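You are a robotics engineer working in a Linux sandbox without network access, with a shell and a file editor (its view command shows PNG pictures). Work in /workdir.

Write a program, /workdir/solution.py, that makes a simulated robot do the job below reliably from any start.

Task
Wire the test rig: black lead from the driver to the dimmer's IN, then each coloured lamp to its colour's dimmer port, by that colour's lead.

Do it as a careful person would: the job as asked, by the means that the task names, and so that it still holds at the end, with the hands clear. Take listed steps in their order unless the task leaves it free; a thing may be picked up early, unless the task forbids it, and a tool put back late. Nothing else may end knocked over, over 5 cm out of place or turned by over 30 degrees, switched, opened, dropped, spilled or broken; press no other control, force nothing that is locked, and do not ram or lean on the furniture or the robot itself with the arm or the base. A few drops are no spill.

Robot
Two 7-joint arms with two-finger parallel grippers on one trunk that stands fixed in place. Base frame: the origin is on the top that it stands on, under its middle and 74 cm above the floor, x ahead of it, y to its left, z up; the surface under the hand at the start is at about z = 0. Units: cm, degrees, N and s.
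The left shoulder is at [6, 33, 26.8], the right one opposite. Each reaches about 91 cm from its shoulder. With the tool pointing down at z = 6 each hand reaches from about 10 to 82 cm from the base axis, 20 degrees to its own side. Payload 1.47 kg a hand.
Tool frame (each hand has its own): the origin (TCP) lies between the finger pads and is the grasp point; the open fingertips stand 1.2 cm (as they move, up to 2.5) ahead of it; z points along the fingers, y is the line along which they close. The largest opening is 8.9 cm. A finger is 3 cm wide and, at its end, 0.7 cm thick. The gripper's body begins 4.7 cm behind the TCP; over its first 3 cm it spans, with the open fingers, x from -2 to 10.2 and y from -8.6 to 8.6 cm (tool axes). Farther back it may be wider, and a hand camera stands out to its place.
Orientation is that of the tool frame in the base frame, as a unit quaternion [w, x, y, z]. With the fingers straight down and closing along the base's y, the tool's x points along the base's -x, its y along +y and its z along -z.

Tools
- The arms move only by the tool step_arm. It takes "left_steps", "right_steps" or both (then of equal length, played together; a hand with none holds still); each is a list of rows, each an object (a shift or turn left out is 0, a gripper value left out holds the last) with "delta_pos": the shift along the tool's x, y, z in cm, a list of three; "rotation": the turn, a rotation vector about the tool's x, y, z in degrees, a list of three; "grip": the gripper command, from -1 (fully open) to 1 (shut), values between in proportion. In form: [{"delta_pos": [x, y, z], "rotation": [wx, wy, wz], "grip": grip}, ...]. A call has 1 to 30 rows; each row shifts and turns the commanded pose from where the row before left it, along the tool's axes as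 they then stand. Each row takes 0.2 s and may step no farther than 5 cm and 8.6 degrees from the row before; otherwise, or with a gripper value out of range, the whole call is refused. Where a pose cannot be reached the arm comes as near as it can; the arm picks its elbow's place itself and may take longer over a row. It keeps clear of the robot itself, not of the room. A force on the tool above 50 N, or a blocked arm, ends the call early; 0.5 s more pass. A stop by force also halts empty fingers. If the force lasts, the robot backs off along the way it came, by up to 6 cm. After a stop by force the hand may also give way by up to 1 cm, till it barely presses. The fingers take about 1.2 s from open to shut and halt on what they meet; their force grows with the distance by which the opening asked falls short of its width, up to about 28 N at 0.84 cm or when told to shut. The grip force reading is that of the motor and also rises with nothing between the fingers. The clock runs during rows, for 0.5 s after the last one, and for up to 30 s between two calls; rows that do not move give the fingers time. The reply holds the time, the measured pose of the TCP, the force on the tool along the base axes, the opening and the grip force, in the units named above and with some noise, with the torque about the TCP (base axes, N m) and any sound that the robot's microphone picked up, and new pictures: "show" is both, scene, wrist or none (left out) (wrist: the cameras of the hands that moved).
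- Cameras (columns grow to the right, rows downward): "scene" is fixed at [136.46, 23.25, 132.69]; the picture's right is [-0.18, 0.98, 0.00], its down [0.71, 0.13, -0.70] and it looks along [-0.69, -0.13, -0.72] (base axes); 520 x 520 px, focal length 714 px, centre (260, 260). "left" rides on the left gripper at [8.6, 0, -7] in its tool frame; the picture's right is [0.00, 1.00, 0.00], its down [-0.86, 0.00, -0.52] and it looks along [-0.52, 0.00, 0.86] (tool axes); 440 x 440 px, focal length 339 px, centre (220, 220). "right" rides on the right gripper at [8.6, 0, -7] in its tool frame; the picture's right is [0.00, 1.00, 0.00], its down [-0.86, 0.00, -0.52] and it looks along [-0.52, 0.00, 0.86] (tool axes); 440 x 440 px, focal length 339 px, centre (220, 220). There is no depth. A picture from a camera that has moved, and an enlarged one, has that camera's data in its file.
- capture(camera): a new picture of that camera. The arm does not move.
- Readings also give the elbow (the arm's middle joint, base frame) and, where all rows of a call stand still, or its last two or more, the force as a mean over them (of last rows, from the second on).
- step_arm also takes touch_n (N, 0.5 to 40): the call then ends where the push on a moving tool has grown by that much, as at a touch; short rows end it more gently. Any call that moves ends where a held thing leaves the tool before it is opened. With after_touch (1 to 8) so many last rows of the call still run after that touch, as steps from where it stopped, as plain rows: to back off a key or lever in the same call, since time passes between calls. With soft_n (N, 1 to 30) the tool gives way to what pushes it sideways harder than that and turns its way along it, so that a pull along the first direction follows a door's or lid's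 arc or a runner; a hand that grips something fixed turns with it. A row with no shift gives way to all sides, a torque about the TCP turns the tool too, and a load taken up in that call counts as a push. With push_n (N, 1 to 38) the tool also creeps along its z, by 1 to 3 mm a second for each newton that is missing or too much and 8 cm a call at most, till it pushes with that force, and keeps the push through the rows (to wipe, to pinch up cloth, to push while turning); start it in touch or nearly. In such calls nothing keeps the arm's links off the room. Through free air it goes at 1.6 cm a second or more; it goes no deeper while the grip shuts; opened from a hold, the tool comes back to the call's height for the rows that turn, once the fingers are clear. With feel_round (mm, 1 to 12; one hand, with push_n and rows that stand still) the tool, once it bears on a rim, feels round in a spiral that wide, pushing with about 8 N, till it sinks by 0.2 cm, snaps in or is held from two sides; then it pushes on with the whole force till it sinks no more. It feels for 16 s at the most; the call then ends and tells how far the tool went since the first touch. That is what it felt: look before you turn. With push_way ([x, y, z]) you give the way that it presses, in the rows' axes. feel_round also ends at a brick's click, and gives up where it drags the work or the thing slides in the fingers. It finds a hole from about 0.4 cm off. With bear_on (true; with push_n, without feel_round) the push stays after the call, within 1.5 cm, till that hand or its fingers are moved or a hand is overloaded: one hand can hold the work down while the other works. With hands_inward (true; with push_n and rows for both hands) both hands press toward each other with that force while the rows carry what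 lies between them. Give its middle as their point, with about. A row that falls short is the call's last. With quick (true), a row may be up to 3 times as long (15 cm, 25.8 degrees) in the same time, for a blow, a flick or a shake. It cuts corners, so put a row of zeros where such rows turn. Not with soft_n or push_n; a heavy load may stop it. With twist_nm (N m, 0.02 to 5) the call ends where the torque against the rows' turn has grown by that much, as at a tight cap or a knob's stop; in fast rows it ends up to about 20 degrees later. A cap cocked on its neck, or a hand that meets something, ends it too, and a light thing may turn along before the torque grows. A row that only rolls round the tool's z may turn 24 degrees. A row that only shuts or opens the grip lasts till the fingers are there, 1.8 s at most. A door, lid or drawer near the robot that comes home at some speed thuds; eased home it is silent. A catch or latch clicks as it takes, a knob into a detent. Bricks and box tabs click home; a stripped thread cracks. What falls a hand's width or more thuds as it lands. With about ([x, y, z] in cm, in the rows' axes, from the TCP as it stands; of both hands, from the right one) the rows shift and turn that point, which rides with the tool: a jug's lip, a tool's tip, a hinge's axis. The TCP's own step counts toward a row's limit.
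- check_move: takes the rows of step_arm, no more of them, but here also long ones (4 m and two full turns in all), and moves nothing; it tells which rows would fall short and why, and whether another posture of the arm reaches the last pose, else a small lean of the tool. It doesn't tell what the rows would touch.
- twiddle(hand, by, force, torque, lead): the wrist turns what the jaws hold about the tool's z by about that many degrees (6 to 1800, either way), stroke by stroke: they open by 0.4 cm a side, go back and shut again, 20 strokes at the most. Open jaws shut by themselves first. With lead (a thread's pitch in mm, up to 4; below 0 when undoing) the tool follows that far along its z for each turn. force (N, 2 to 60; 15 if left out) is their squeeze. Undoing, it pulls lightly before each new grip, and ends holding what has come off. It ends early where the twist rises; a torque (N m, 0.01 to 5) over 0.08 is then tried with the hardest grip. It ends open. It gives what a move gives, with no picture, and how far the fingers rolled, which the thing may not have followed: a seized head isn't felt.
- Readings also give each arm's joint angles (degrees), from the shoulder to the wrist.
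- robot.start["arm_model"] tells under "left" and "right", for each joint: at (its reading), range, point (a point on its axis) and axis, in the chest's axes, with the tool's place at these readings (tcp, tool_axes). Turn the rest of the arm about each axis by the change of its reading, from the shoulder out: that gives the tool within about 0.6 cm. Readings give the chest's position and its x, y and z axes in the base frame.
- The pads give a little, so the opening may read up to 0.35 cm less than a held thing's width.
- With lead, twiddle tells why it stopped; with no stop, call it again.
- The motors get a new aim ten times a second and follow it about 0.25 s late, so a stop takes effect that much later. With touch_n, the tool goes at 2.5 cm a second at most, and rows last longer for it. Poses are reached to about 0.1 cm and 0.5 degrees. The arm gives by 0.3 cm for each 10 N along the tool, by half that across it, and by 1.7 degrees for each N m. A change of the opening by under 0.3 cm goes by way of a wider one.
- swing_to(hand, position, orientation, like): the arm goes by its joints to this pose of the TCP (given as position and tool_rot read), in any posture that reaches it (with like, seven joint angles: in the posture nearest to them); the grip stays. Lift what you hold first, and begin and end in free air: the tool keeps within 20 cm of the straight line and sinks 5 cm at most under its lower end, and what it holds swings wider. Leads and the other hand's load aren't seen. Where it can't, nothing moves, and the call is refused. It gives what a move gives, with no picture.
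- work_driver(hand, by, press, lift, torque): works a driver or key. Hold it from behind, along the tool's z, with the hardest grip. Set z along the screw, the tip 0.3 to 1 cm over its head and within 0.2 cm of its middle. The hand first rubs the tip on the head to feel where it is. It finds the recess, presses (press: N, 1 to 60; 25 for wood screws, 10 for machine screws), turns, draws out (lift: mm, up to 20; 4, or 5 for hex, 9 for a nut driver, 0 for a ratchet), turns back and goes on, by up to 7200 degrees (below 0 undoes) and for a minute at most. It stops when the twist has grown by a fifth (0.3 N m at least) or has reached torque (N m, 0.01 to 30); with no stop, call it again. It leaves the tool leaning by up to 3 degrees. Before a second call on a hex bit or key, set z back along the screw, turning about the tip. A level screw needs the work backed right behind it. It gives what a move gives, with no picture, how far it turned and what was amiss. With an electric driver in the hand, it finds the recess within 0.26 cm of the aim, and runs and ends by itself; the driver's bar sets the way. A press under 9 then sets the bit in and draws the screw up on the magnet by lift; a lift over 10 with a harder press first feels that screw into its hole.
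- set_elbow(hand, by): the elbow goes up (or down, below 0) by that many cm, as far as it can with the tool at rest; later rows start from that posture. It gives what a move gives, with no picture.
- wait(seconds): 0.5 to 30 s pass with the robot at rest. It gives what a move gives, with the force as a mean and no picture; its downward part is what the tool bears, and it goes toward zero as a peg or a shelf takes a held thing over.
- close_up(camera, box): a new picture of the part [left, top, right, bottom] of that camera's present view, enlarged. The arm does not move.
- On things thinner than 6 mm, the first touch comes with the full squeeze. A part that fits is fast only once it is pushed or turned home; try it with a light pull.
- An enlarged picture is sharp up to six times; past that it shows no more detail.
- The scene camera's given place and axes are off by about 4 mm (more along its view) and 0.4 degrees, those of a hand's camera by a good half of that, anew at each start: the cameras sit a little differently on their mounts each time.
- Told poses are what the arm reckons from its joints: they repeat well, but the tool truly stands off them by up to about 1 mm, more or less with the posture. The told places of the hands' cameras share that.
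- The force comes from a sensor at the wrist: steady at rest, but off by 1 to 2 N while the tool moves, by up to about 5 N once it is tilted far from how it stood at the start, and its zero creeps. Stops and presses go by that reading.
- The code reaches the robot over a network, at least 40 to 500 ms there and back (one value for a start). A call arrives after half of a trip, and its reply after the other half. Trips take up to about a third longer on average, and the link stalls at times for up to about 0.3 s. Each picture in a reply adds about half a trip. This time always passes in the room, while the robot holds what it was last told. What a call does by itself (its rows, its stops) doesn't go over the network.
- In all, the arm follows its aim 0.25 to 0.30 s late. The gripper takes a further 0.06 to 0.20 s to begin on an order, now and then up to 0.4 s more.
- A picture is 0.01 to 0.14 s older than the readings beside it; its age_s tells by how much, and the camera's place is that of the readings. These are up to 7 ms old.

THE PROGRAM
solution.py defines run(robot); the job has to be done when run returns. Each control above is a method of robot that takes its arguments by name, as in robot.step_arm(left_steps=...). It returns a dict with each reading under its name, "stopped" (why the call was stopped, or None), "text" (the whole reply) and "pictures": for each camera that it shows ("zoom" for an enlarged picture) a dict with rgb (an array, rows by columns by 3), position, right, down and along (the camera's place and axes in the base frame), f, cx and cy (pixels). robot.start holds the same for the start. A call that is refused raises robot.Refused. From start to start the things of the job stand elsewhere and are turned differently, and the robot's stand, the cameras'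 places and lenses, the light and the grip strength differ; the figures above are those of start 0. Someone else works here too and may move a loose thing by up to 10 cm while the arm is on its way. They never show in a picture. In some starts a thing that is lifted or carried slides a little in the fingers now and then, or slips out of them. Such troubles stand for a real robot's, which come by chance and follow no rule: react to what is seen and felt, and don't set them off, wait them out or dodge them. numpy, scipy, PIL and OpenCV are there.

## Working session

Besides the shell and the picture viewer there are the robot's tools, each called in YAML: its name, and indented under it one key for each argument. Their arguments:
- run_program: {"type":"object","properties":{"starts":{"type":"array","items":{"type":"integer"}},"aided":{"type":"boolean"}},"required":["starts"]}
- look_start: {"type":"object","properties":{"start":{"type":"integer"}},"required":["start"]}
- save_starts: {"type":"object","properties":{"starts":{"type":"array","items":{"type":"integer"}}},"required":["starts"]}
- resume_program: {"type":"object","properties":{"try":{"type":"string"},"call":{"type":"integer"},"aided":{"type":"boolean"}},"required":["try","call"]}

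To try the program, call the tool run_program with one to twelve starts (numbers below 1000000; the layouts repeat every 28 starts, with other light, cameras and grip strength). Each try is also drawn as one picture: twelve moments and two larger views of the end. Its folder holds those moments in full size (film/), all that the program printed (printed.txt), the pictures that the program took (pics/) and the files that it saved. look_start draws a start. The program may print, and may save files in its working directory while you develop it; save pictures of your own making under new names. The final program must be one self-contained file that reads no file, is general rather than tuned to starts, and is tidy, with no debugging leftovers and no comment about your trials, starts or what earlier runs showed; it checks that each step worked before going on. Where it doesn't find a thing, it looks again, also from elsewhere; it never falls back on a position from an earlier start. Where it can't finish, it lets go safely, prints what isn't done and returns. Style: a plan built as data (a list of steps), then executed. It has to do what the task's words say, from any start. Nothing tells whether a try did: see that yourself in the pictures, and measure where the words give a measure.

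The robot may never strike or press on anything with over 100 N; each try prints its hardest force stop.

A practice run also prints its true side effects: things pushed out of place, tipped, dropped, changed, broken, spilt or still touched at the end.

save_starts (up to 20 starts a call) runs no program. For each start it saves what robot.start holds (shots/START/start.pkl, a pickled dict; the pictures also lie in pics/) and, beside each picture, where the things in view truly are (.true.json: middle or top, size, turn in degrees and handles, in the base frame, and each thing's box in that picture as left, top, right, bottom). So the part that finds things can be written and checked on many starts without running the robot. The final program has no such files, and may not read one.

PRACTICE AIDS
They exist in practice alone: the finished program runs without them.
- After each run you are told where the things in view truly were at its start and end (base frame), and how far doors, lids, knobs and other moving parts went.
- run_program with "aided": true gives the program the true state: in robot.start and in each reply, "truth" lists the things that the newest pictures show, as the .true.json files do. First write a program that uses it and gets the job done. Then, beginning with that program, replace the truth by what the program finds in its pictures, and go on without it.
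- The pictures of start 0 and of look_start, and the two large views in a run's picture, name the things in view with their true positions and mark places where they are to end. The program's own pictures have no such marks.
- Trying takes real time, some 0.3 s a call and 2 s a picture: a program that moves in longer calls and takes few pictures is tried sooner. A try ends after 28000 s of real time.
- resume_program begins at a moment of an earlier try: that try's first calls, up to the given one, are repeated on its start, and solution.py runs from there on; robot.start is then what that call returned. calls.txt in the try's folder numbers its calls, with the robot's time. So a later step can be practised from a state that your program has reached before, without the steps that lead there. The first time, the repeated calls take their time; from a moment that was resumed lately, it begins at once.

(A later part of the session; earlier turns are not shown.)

run_program:
  starts: [800035,800036,800037,800038,800039,800040,800041,800042,800043]

```text
start 800035: the program ran to its end; ended at 414 s after 245 calls; force stops 0; side effects: none; picture: runs/037_start800035/film.png
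truly, at the start (base frame, cm): blue lead middle [43.3, 11.7, 0.2]; blue plug middle [46.8, -7.1, 0.7], turned -62.0 degrees; blue plug middle [38.2, 30.4, 0.7], turned 122.0 degrees; black lead middle [44.3, -1.4, 0.4]; black plug middle [45.2, -20.9, 0.7], turned -112.0 degrees; black plug middle [43.1, 17.9, 0.7], turned 102.0 degrees; yellow lead middle [32.4, 15.1, 0.2]; yellow plug middle [35.0, -10.7, 0.7], turned -86.0 degrees; yellow plug middle [29.7, 41.0, 0.7], turned 129.0 degrees; red lead middle [29.2, 3.8, 0.3]; red plug middle [27.0, -22.1, 0.7], turned -178.0 degrees; red plug middle [30.3, 29.7, 0.9], turned -175.0 degrees
truly, at the end (base frame, cm): blue lead middle [35.6, 18.1, 2.2]; blue plug middle [25.6, 12.2, 4.3], turned -161.0 degrees; blue plug middle [25.6, 24.5, 4.3], turned -164.0 degrees; black lead middle [33.7, -4.5, 3.2]; black plug middle [25.6, -15.0, 4.3], turned 159.0 degrees; black plug middle [25.6, -2.1, 4.3], turned -171.0 degrees; yellow lead middle [35.4, 19.2, 1.7]; yellow plug middle [25.6, 2.6, 4.3], turned -160.0 degrees; yellow plug middle [25.6, 37.5, 4.3], turned -110.0 degrees; red lead middle [35.6, -10.5, 1.6]; red plug middle [25.6, -27.5, 4.3], turned 161.0 degrees; red plug middle [25.6, 7.4, 4.3], turned -167.0 degrees
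The rig is wired.

start 800036: the program ran to its end; ended at 524 s after 272 calls; force stops 0; side effects: none; picture: runs/037_start800036/film.png
truly, at the start (base frame, cm): blue lead middle [41.2, 14.3, 0.2]; blue plug middle [44.2, -4.9, 0.7], turned -64.0 degrees; blue plug middle [38.1, 33.5, 0.7], turned 111.0 degrees; black lead middle [38.9, -8.2, 0.2]; black plug middle [37.5, -27.6, 0.7], turned -76.0 degrees; black plug middle [40.2, 11.2, 0.7], turned 103.0 degrees; yellow lead middle [27.1, 11.7, 0.2]; yellow plug middle [27.1, -14.1, 0.7], turned -80.0 degrees; yellow plug middle [29.9, 37.3, 0.7], turned 104.0 degrees; red lead middle [28.0, 2.5, 0.3]; red plug middle [29.2, -23.4, 0.7], turned -124.0 degrees; red plug middle [27.4, 28.3, 0.7], turned 90.0 degrees
truly, at the end (base frame, cm): blue lead middle [35.6, 18.1, 2.2]; blue plug middle [25.6, 12.2, 4.3], turned -159.0 degrees; blue plug middle [25.6, 24.5, 4.3], turned -160.0 degrees; black lead middle [33.8, -4.7, 3.1]; black plug middle [25.6, -15.0, 4.3], turned 177.0 degrees; black plug middle [25.6, -2.1, 4.3], turned -149.0 degrees; yellow lead middle [35.3, 18.9, 1.7]; yellow plug middle [25.6, 2.6, 4.3], turned -171.0 degrees; yellow plug middle [25.6, 37.5, 4.3], turned -141.0 degrees; red lead middle [35.7, -10.3, 1.6]; red plug middle [25.6, -27.5, 4.3], turned -164.0 degrees; red plug middle [25.6, 7.4, 4.3], turned -173.0 degrees
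The rig is wired.

start 800037: the program ran to its end; ended at 440 s after 247 calls; force stops 0; side effects: none; picture: runs/037_start800037/film.png
truly, at the start (base frame, cm): blue lead middle [45.3, 15.7, 0.2]; blue plug middle [47.3, -3.7, 0.7], turned -67.0 degrees; blue plug middle [43.3, 35.0, 0.7], turned 108.0 degrees; black lead middle [35.4, 1.7, 0.4]; black plug middle [40.1, -17.1, 0.7], turned -37.0 degrees; black plug middle [28.3, 19.7, 0.8], turned 117.0 degrees; yellow lead middle [32.8, 1.9, 0.2]; yellow plug middle [35.3, -23.2, 0.7], turned -74.0 degrees; yellow plug middle [34.5, 27.6, 0.7], turned 99.0 degrees; red lead middle [29.7, 3.5, 0.2]; red plug middle [30.6, -22.5, 0.7], turned -94.0 degrees; red plug middle [28.9, 29.4, 0.7], turned 82.0 degrees
truly, at the end (base frame, cm): blue lead middle [35.6, 18.2, 2.2]; blue plug middle [25.6, 12.2, 4.3], turned -168.0 degrees; blue plug middle [25.6, 24.5, 4.3], turned -167.0 degrees; black lead middle [33.6, -4.7, 2.5]; black plug middle [25.6, -15.0, 4.2], turned 128.0 degrees; black plug middle [25.6, -2.1, 4.2], turned -123.0 degrees; yellow lead middle [35.3, 19.0, 1.7]; yellow plug middle [25.6, 2.6, 4.3], turned 174.0 degrees; yellow plug middle [25.6, 37.5, 4.3], turned 149.0 degrees; red lead middle [34.9, -10.0, 2.0]; red plug middle [25.6, -27.5, 4.3], turned 161.0 degrees; red plug middle [25.6, 7.4, 4.3], turned -177.0 degrees
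The rig is wired.

start 800038: the program ran to its end; ended at 524 s after 271 calls; force stops 0; side effects: none; picture: runs/037_start800038/film.png
truly, at the start (base frame, cm): blue lead middle [42.7, 8.2, 0.2]; blue plug middle [43.7, -11.2, 0.7], turned -70.0 degrees; blue plug middle [41.6, 27.7, 0.7], turned 106.0 degrees; black lead middle [27.4, -12.7, 0.2]; black plug middle [26.7, -32.2, 0.7], turned -75.0 degrees; black plug middle [27.9, 6.7, 0.7], turned 105.0 degrees; yellow lead middle [36.3, -3.5, 0.3]; yellow plug middle [38.2, -29.4, 0.7], turned -83.0 degrees; yellow plug middle [32.8, 22.0, 0.7], turned 110.0 degrees; red lead middle [33.5, 5.1, 0.2]; red plug middle [29.7, -20.3, 0.7], turned -97.0 degrees; red plug middle [36.9, 30.4, 0.7], turned 68.0 degrees
truly, at the end (base frame, cm): blue lead middle [35.6, 18.1, 2.3]; blue plug middle [25.6, 12.2, 4.3], turned -158.0 degrees; blue plug middle [25.6, 24.5, 4.3], turned -170.0 degrees; black lead middle [35.5, -8.5, 2.2]; black plug middle [25.6, -15.0, 4.3], turned 173.0 degrees; black plug middle [25.6, -2.2, 4.3], turned -137.0 degrees; yellow lead middle [35.7, 20.0, 1.7]; yellow plug middle [25.6, 2.6, 4.1], turned -24.0 degrees; yellow plug middle [25.6, 37.5, 4.2], turned 155.0 degrees; red lead middle [35.8, -10.0, 1.6]; red plug middle [25.6, -27.5, 4.3], turned 168.0 degrees; red plug middle [25.6, 7.4, 4.3], turned -172.0 degrees; round joiner middle [37.8, -44.0, 1.1], turned 90.0 degrees
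The rig is wired.

start 800039: the program ran to its end; ended at 455 s after 242 calls; force stops 0; side effects: none; picture: runs/037_start800039/film.png
truly, at the start (base frame, cm): blue lead middle [44.3, 13.2, 0.2]; blue plug middle [44.8, -6.3, 0.7], turned -71.0 degrees; blue plug middle [43.7, 32.7, 0.7], turned 104.0 degrees; black lead middle [35.8, -13.8, 0.4]; black plug middle [34.3, -33.1, 0.7], turned -107.0 degrees; black plug middle [40.3, 5.0, 0.7], turned 80.0 degrees; yellow lead middle [35.7, 5.9, 0.2]; yellow plug middle [36.8, -19.6, 0.7], turned -76.0 degrees; yellow plug middle [34.4, 31.6, 0.7], turned 107.0 degrees; red lead middle [29.0, -0.1, 0.2]; red plug middle [28.8, -26.0, 0.7], turned -97.0 degrees; red plug middle [29.1, 25.9, 0.7], turned 88.0 degrees
truly, at the end (base frame, cm): blue lead middle [35.6, 13.2, 2.2]; blue plug middle [25.6, 7.2, 4.3], turned -175.0 degrees; blue plug middle [25.6, 19.5, 4.3], turned -160.0 degrees; black lead middle [35.5, -13.6, 2.3]; black plug middle [25.6, -20.0, 4.3], turned 168.0 degrees; black plug middle [25.6, -7.2, 4.3], turned 178.0 degrees; yellow lead middle [35.7, 15.0, 1.8]; yellow plug middle [25.6, -2.4, 4.3], turned -155.0 degrees; yellow plug middle [25.6, 32.5, 4.2], turned 146.0 degrees; red lead middle [35.8, -15.1, 1.7]; red plug middle [25.6, -32.5, 4.3], turned 125.0 degrees; red plug middle [25.6, 2.4, 4.3], turned 167.0 degrees
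The rig is wired.

start 800040: the program ran to its end; ended at 475 s after 297 calls; force stops 0; side effects: none; picture: runs/037_start800040/film.png
truly, at the start (base frame, cm): blue lead middle [40.6, 1.7, 0.2]; blue plug middle [37.2, -17.4, 0.7], turned -89.0 degrees; blue plug middle [44.1, 20.9, 0.7], turned 92.0 degrees; black lead middle [43.8, -8.0, 0.3]; black plug middle [46.2, -27.3, 0.7], turned -137.0 degrees; black plug middle [41.2, 11.3, 0.9], turned -173.0 degrees; yellow lead middle [32.2, 10.2, 0.2]; yellow plug middle [28.4, -15.5, 0.7], turned -97.0 degrees; yellow plug middle [35.9, 35.9, 0.7], turned 102.0 degrees; red lead middle [34.4, -4.1, 0.2]; red plug middle [29.4, -29.6, 0.7], turned -107.0 degrees; red plug middle [39.3, 21.4, 0.7], turned 77.0 degrees
truly, at the end (base frame, cm): blue lead middle [35.6, 13.1, 2.2]; blue plug middle [25.6, 7.2, 4.3], turned 173.0 degrees; blue plug middle [25.6, 19.5, 4.2], turned -159.0 degrees; black lead middle [33.7, -9.6, 2.9]; black plug middle [25.6, -20.0, 4.2], turned -169.0 degrees; black plug middle [25.6, -7.1, 4.3], turned -133.0 degrees; yellow lead middle [35.3, 14.3, 1.6]; yellow plug middle [25.6, -2.4, 4.2], turned -147.0 degrees; yellow plug middle [25.6, 32.5, 4.2], turned 126.0 degrees; red lead middle [35.9, -14.9, 1.6]; red plug middle [25.6, -32.5, 4.2], turned -149.0 degrees; red plug middle [25.6, 2.3, 4.1], turned 14.0 degrees; round joiner middle [37.8, -49.0, 1.1], turned 90.0 degrees
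The rig is wired.

start 800041: the program ran to its end; ended at 851 s after 424 calls; force stops 0; side effects: none; picture: runs/037_start800041/film.png
truly, at the start (base frame, cm): blue lead middle [35.7, 13.3, 0.3]; blue plug middle [31.7, -5.8, 0.8], turned -104.0 degrees; blue plug middle [38.1, 32.6, 0.7], turned 48.0 degrees; black lead middle [43.1, -3.4, 0.2]; black plug middle [45.2, -22.7, 0.7], turned -65.0 degrees; black plug middle [40.8, 16.0, 0.7], turned 114.0 degrees; yellow lead middle [34.0, 13.0, 0.3]; yellow plug middle [37.2, -12.5, 0.7], turned -101.0 degrees; yellow plug middle [29.8, 38.5, 0.7], turned 145.0 degrees; red lead middle [32.6, 2.2, 0.2]; red plug middle [35.6, -23.5, 0.7], turned -89.0 degrees; red plug middle [29.4, 28.0, 0.7], turned 94.0 degrees
truly, at the end (base frame, cm): blue lead middle [35.5, 18.3, 2.1]; blue plug middle [25.6, 12.2, 4.3], turned 178.0 degrees; blue plug middle [25.6, 24.5, 4.2], turned 131.0 degrees; black lead middle [34.3, -5.3, 2.2]; black plug middle [25.5, -15.0, 4.2], turned -82.0 degrees; black plug middle [25.6, -2.2, 4.1], turned -24.0 degrees; yellow lead middle [35.7, 19.9, 1.8]; yellow plug middle [25.5, 2.6, 4.2], turned -121.0 degrees; yellow plug middle [25.5, 37.5, 4.2], turned 78.0 degrees; red lead middle [35.2, -9.7, 1.5]; red plug middle [25.6, -27.5, 4.2], turned -170.0 degrees; red plug middle [25.5, 7.4, 4.2], turned 56.0 degrees
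The rig is wired.

start 800042: the program ran to its end; ended at 422 s after 253 calls; force stops 0; side effects: none; picture: runs/037_start800042/film.png
truly, at the start (base frame, cm): blue lead middle [40.9, 10.5, 0.2]; blue plug middle [41.8, -8.9, 0.7], turned -73.0 degrees; blue plug middle [39.9, 30.0, 0.7], turned 109.0 degrees; black lead middle [36.2, -7.8, 0.7]; black plug middle [34.8, -27.3, 0.7], turned -179.0 degrees; black plug middle [37.2, 11.7, 0.7], turned 177.0 degrees; yellow lead middle [37.3, 0.3, 0.2]; yellow plug middle [39.8, -25.5, 0.7], turned -89.0 degrees; yellow plug middle [34.4, 26.1, 0.7], turned 111.0 degrees; red lead middle [30.9, -3.1, 0.2]; red plug middle [31.0, -29.0, 0.7], turned -96.0 degrees; red plug middle [30.7, 22.9, 0.7], turned 88.0 degrees
truly, at the end (base frame, cm): blue lead middle [35.6, 18.1, 2.2]; blue plug middle [25.6, 12.2, 4.3], turned 174.0 degrees; blue plug middle [25.6, 24.5, 4.3], turned 174.0 degrees; black lead middle [35.5, -8.2, 2.6]; black plug middle [25.6, -15.0, 4.2], turned 90.0 degrees; black plug middle [25.6, -2.2, 4.1], turned -90.0 degrees; yellow lead middle [35.7, 20.1, 1.7]; yellow plug middle [25.6, 2.6, 4.3], turned 161.0 degrees; yellow plug middle [25.6, 37.5, 4.2], turned 142.0 degrees; red lead middle [35.7, -10.2, 1.7]; red plug middle [25.6, -27.5, 4.3], turned -165.0 degrees; red plug middle [25.6, 7.4, 4.3], turned 174.0 degrees; round joiner middle [37.8, -44.0, 1.1], turned 90.0 degrees
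The rig is wired.

start 800043: the program ran to its end; ended at 424 s after 254 calls; force stops 0; side effects: none; picture: runs/037_start800043/film.png
truly, at the start (base frame, cm): blue lead middle [44.7, 16.0, 0.3]; blue plug middle [42.3, -3.4, 0.8], turned -101.0 degrees; blue plug middle [46.7, 35.4, 0.7], turned 89.0 degrees; black lead middle [43.3, -0.6, 0.2]; black plug middle [45.7, -19.9, 0.7], turned -61.0 degrees; black plug middle [40.5, 18.7, 0.7], turned 118.0 degrees; yellow lead middle [32.1, -5.5, 0.2]; yellow plug middle [31.1, -31.5, 0.7], turned -91.0 degrees; yellow plug middle [33.1, 20.4, 0.7], turned 108.0 degrees; red lead middle [28.2, 4.2, 0.2]; red plug middle [27.2, -21.7, 0.7], turned -98.0 degrees; red plug middle [29.1, 30.2, 0.7], turned 86.0 degrees
truly, at the end (base frame, cm): blue lead middle [35.6, 18.2, 2.2]; blue plug middle [25.6, 12.2, 4.3], turned -166.0 degrees; blue plug middle [25.6, 24.5, 4.3], turned -128.0 degrees; black lead middle [33.9, -5.5, 1.7]; black plug middle [25.6, -15.0, 4.2], turned 129.0 degrees; black plug middle [25.6, -2.1, 4.2], turned -72.0 degrees; yellow lead middle [34.6, 18.8, 1.4]; yellow plug middle [25.6, 2.6, 4.3], turned -145.0 degrees; yellow plug middle [25.6, 37.5, 4.2], turned -131.0 degrees; red lead middle [34.5, -8.7, 2.0]; red plug middle [25.6, -27.4, 4.2], turned -171.0 degrees; red plug middle [25.6, 7.4, 4.3], turned -162.0 degrees
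The rig is wired.
```

View /workdir/runs/037_start800041/film.png

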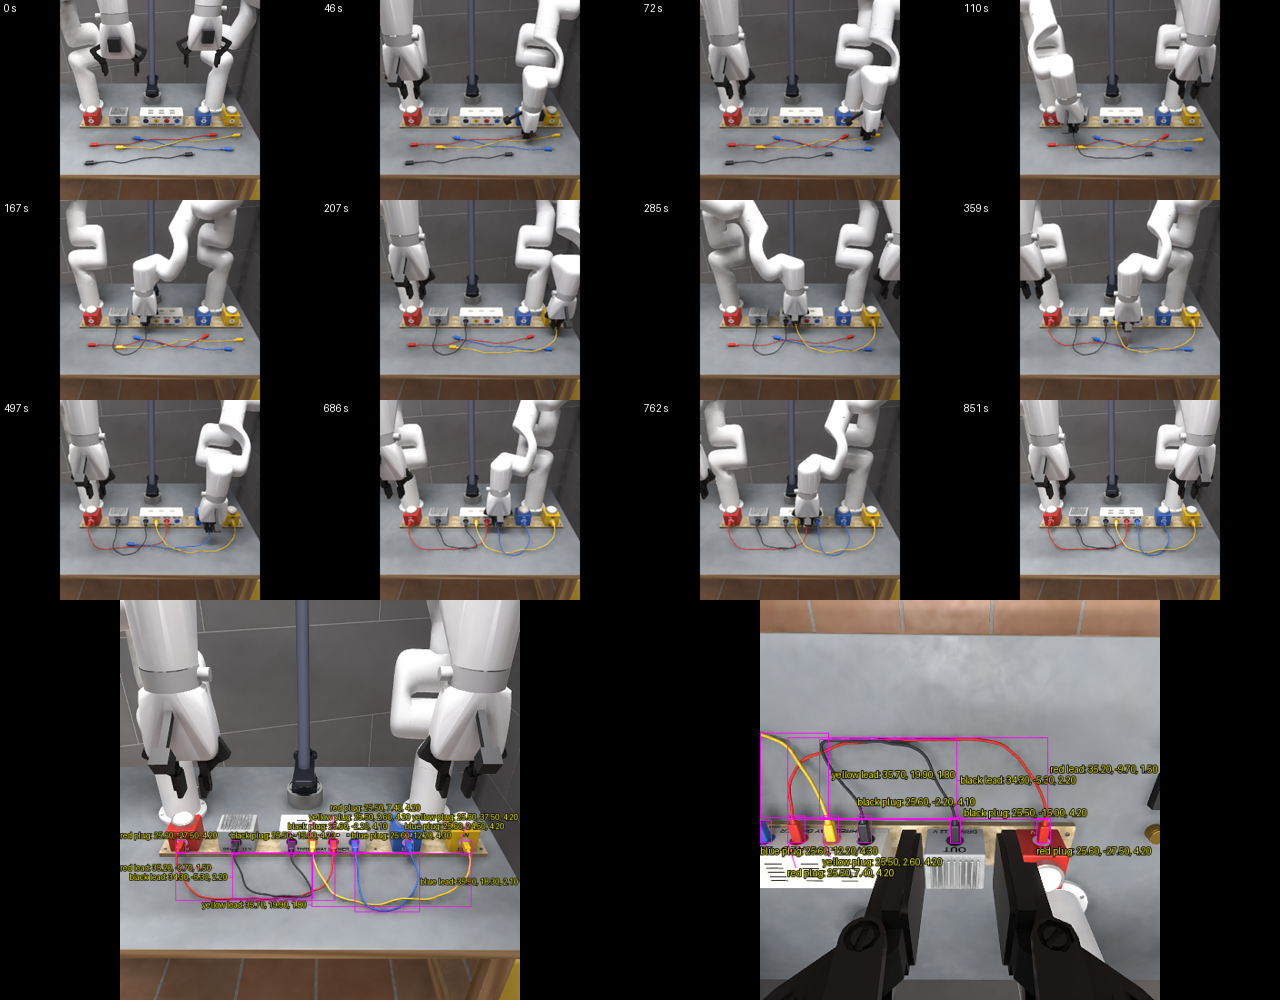

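```bash
cd /workdir && md5sum solution.py final_v2.txt runs/037_start800041/solution.py && for r in runs/03[567]_*; do echo -n "${r##*start}:$(grep -c close_up $r/calls.txt) "; done; echo; cat runs/03[567]_*/printed.txt | sort | uniq -c; python3 - <<'EOF'
import glob,cv2,numpy as np
rows=[]
for r in sorted(glob.glob('runs/03[567]_*')):
    z=sorted(glob.glob(r+'/pics/*_zoom.png'))
    if len(z)>24:
        ims=[cv2.resize(cv2.imread(f),(110,110),interpolation=cv2.INTER_AREA)[:,28:82] for f in z]
        ims+=[ims[0]*0]*(34-len(ims)); row=np.hstack(ims[:34]); cv2.putText(row,r[-6:],(row.shape[1]-70,60),0,.5,(255,255,255)); rows.append(row)
cv2.imwrite('v/b.png',np.vstack(rows)); print(len(rows))
EOF
```

```text
390d6efa3e515d3f7a15274b492f90b4  solution.py
390d6efa3e515d3f7a15274b492f90b4  final_v2.txt
390d6efa3e515d3f7a15274b492f90b4  runs/037_start800041/solution.py
800016:24 800017:24 800018:24 800019:24 800020:24 800021:24 800022:24 800023:31 800024:24 800025:24 800026:27 800027:24 800028:24 800029:24 800030:24 800031:24 800032:24 800033:28 800034:24 800035:24 800036:24 800037:24 800038:24 800039:24 800040:24 800041:25 800042:24 800043:24 
     28 The rig is wired.
4
```

View /workdir/v/b.png

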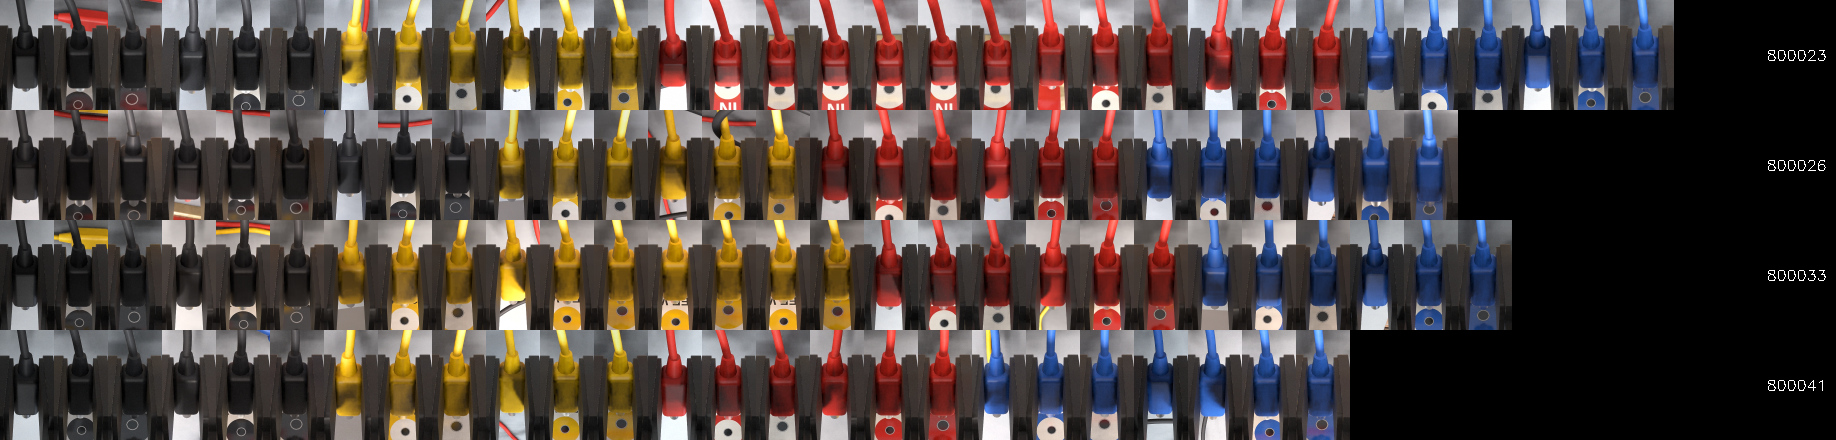

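```bash
cd /workdir && md5sum solution.py final_v2.txt && sed -n 18,75p runs/036_start800026/calls.txt | awk '{printf "%s:%s:%s ", $1,$2,$4}'; echo; ls runs/036_start800026/pics | grep png | sed -n 12,40p | tr '\n' ' '; python3 - <<'EOF'
import glob,cv2,numpy as np,os
fs=sorted(glob.glob('runs/036_start800026/pics/*.png'))[13:31]
ims=[]
for f in fs:
    im=cv2.resize(cv2.imread(f),(290,290),interpolation=cv2.INTER_AREA); cv2.putText(im,os.path.basename(f)[:-4],(3,14),0,.5,(255,0,255)); ims.append(im)
cv2.imwrite('v/c.png',np.vstack([np.hstack(ims[i:i+6]) for i in range(0,18,6)]))
EOF
```

```text
390d6efa3e515d3f7a15274b492f90b4  solution.py
390d6efa3e515d3f7a15274b492f90b4  final_v2.txt
18:27.0:step_arm 19:27.0:capture 20:27.2:capture 21:31.9:step_arm 22:31.9:capture 23:32.2:check_move 24:34.5:step_arm 25:36.7:step_arm 26:38.3:step_arm 27:41.2:step_arm 28:41.3:close_up 29:48.1:step_arm 30:48.1:close_up 31:50.5:step_arm 32:50.6:close_up 33:53.0:step_arm 34:54.9:step_arm 35:56.1:step_arm 36:57.6:step_arm 37:59.4:step_arm 38:59.5:capture 39:59.8:capture 40:62.0:step_arm 41:62.2:capture 42:62.5:check_move 43:64.3:step_arm 44:66.4:step_arm 45:68.0:step_arm 46:73.0:step_arm 47:74.2:step_arm 48:75.3:step_arm 49:76.7:step_arm 50:78.5:step_arm 51:78.6:capture 52:78.8:capture 53:80.8:step_arm 54:80.9:capture 55:81.2:check_move 56:82.8:step_arm 57:85.0:step_arm 58:86.5:step_arm 59:89.5:step_arm 60:89.5:close_up 61:94.3:step_arm 62:94.4:close_up 63:96.8:step_arm 64:96.9:close_up 65:98.4:step_arm 66:102.5:step_arm 67:105.1:step_arm 68:105.9:step_arm 69:106.7:step_arm 70:107.9:step_arm 71:109.1:step_arm 72:111.1:step_arm 73:111.1:capture 74:111.4:capture 75:114.7:step_arm 
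018_left.png 019_right.png 022_left.png 023_right.png 025_right.png 033_zoom.png 036_zoom.png 038_zoom.png 045_left.png 046_right.png 049_right.png 061_left.png 062_right.png 065_right.png 072_zoom.png 075_zoom.png 077_zoom.png 088_left.png 089_right.png 091_left.png 099_zoom.png 102_zoom.png 104_zoom.png 116_left.png 117_right.png 119_left.png 126_zoom.png 129_zoom.png 131_zoom.png 
```

View /workdir/v/c.png

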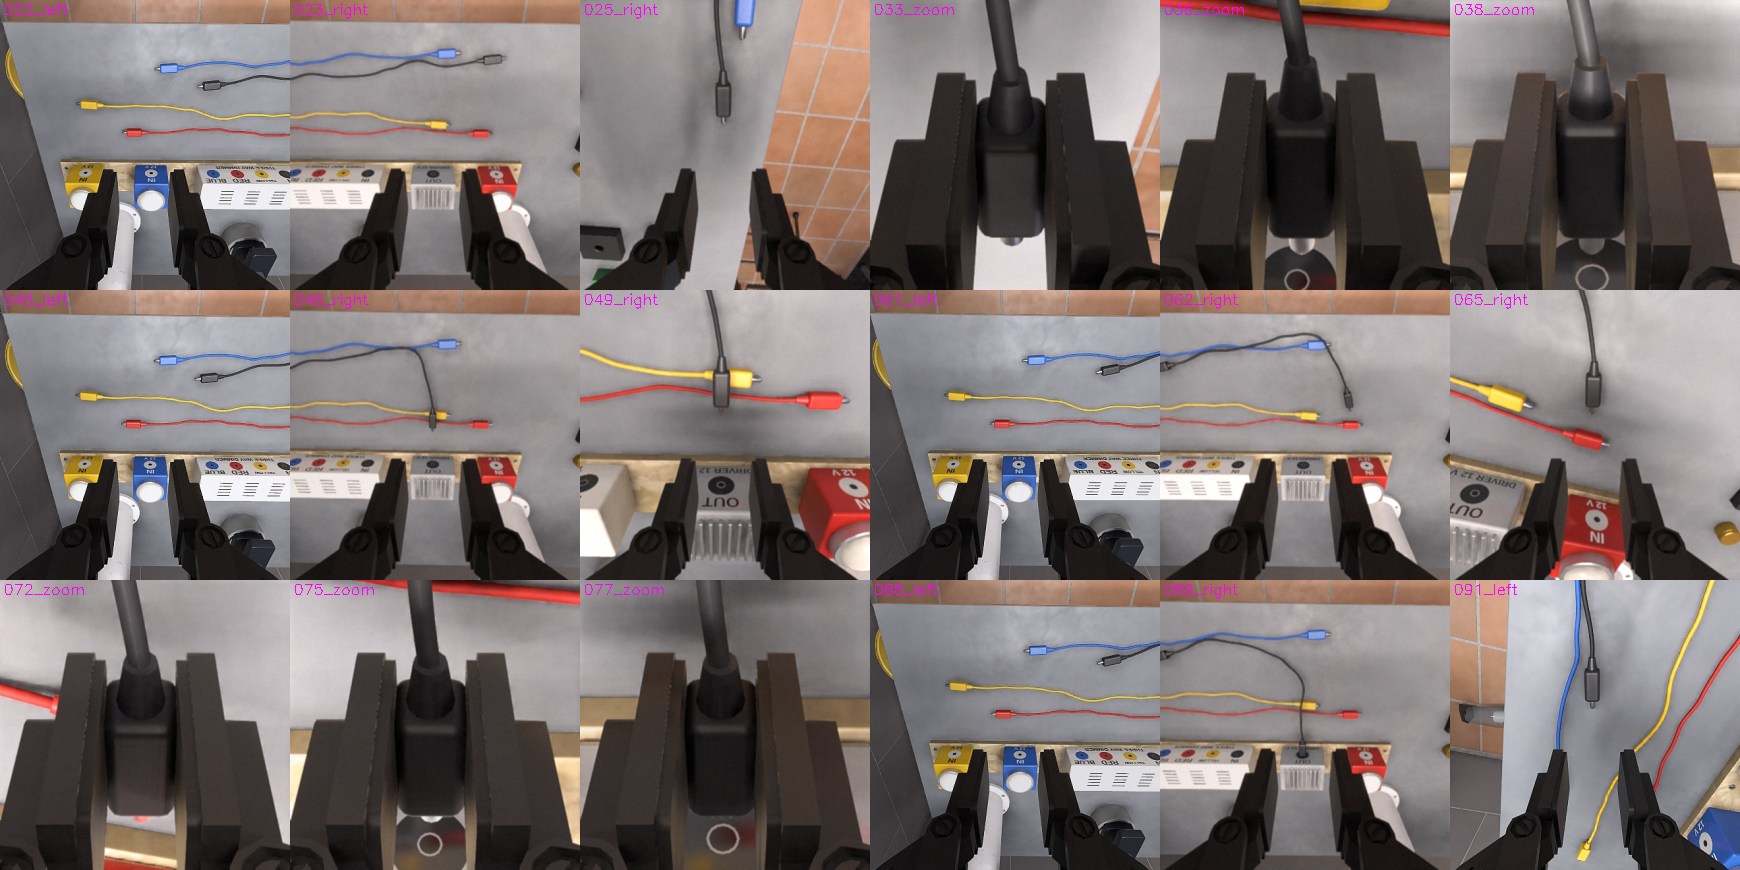

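```bash
cd /workdir && python3 - <<'EOF'
import glob,cv2,numpy as np,os
rows=[]
for r,a in (('035_start800023',12),('036_start800033',9),('037_start800041',18)):
    ims=[]
    for f in sorted(glob.glob(f'runs/{r}/pics/*_zoom.png'))[a:a+7]:
        im=cv2.resize(cv2.imread(f),(330,330),interpolation=cv2.INTER_AREA)[:,65:265].copy(); cv2.putText(im,r[-6:]+' '+os.path.basename(f)[:3],(3,14),0,.5,(255,0,255)); ims.append(im)
    rows.append(np.hstack(ims))
cv2.imwrite('v/d.png',np.vstack(rows))
EOF
md5sum solution.py; grep -n -E "truth|LOG\(|TAG\(|pickle|imwrite|imread" solution.py
```

```text
390d6efa3e515d3f7a15274b492f90b4  solution.py
```

View /workdir/v/d.png

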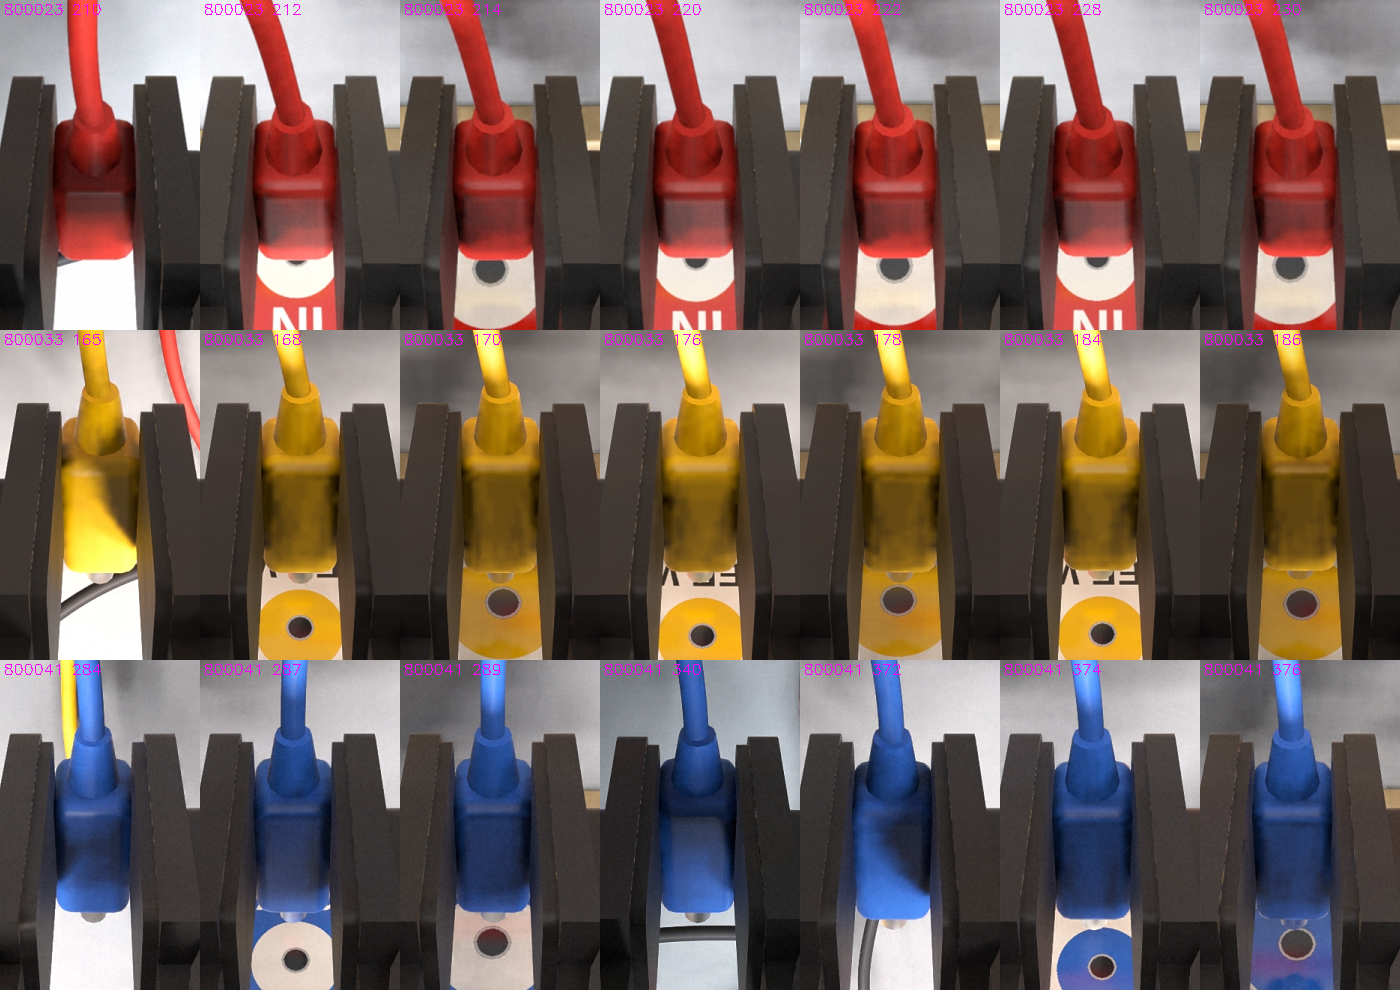

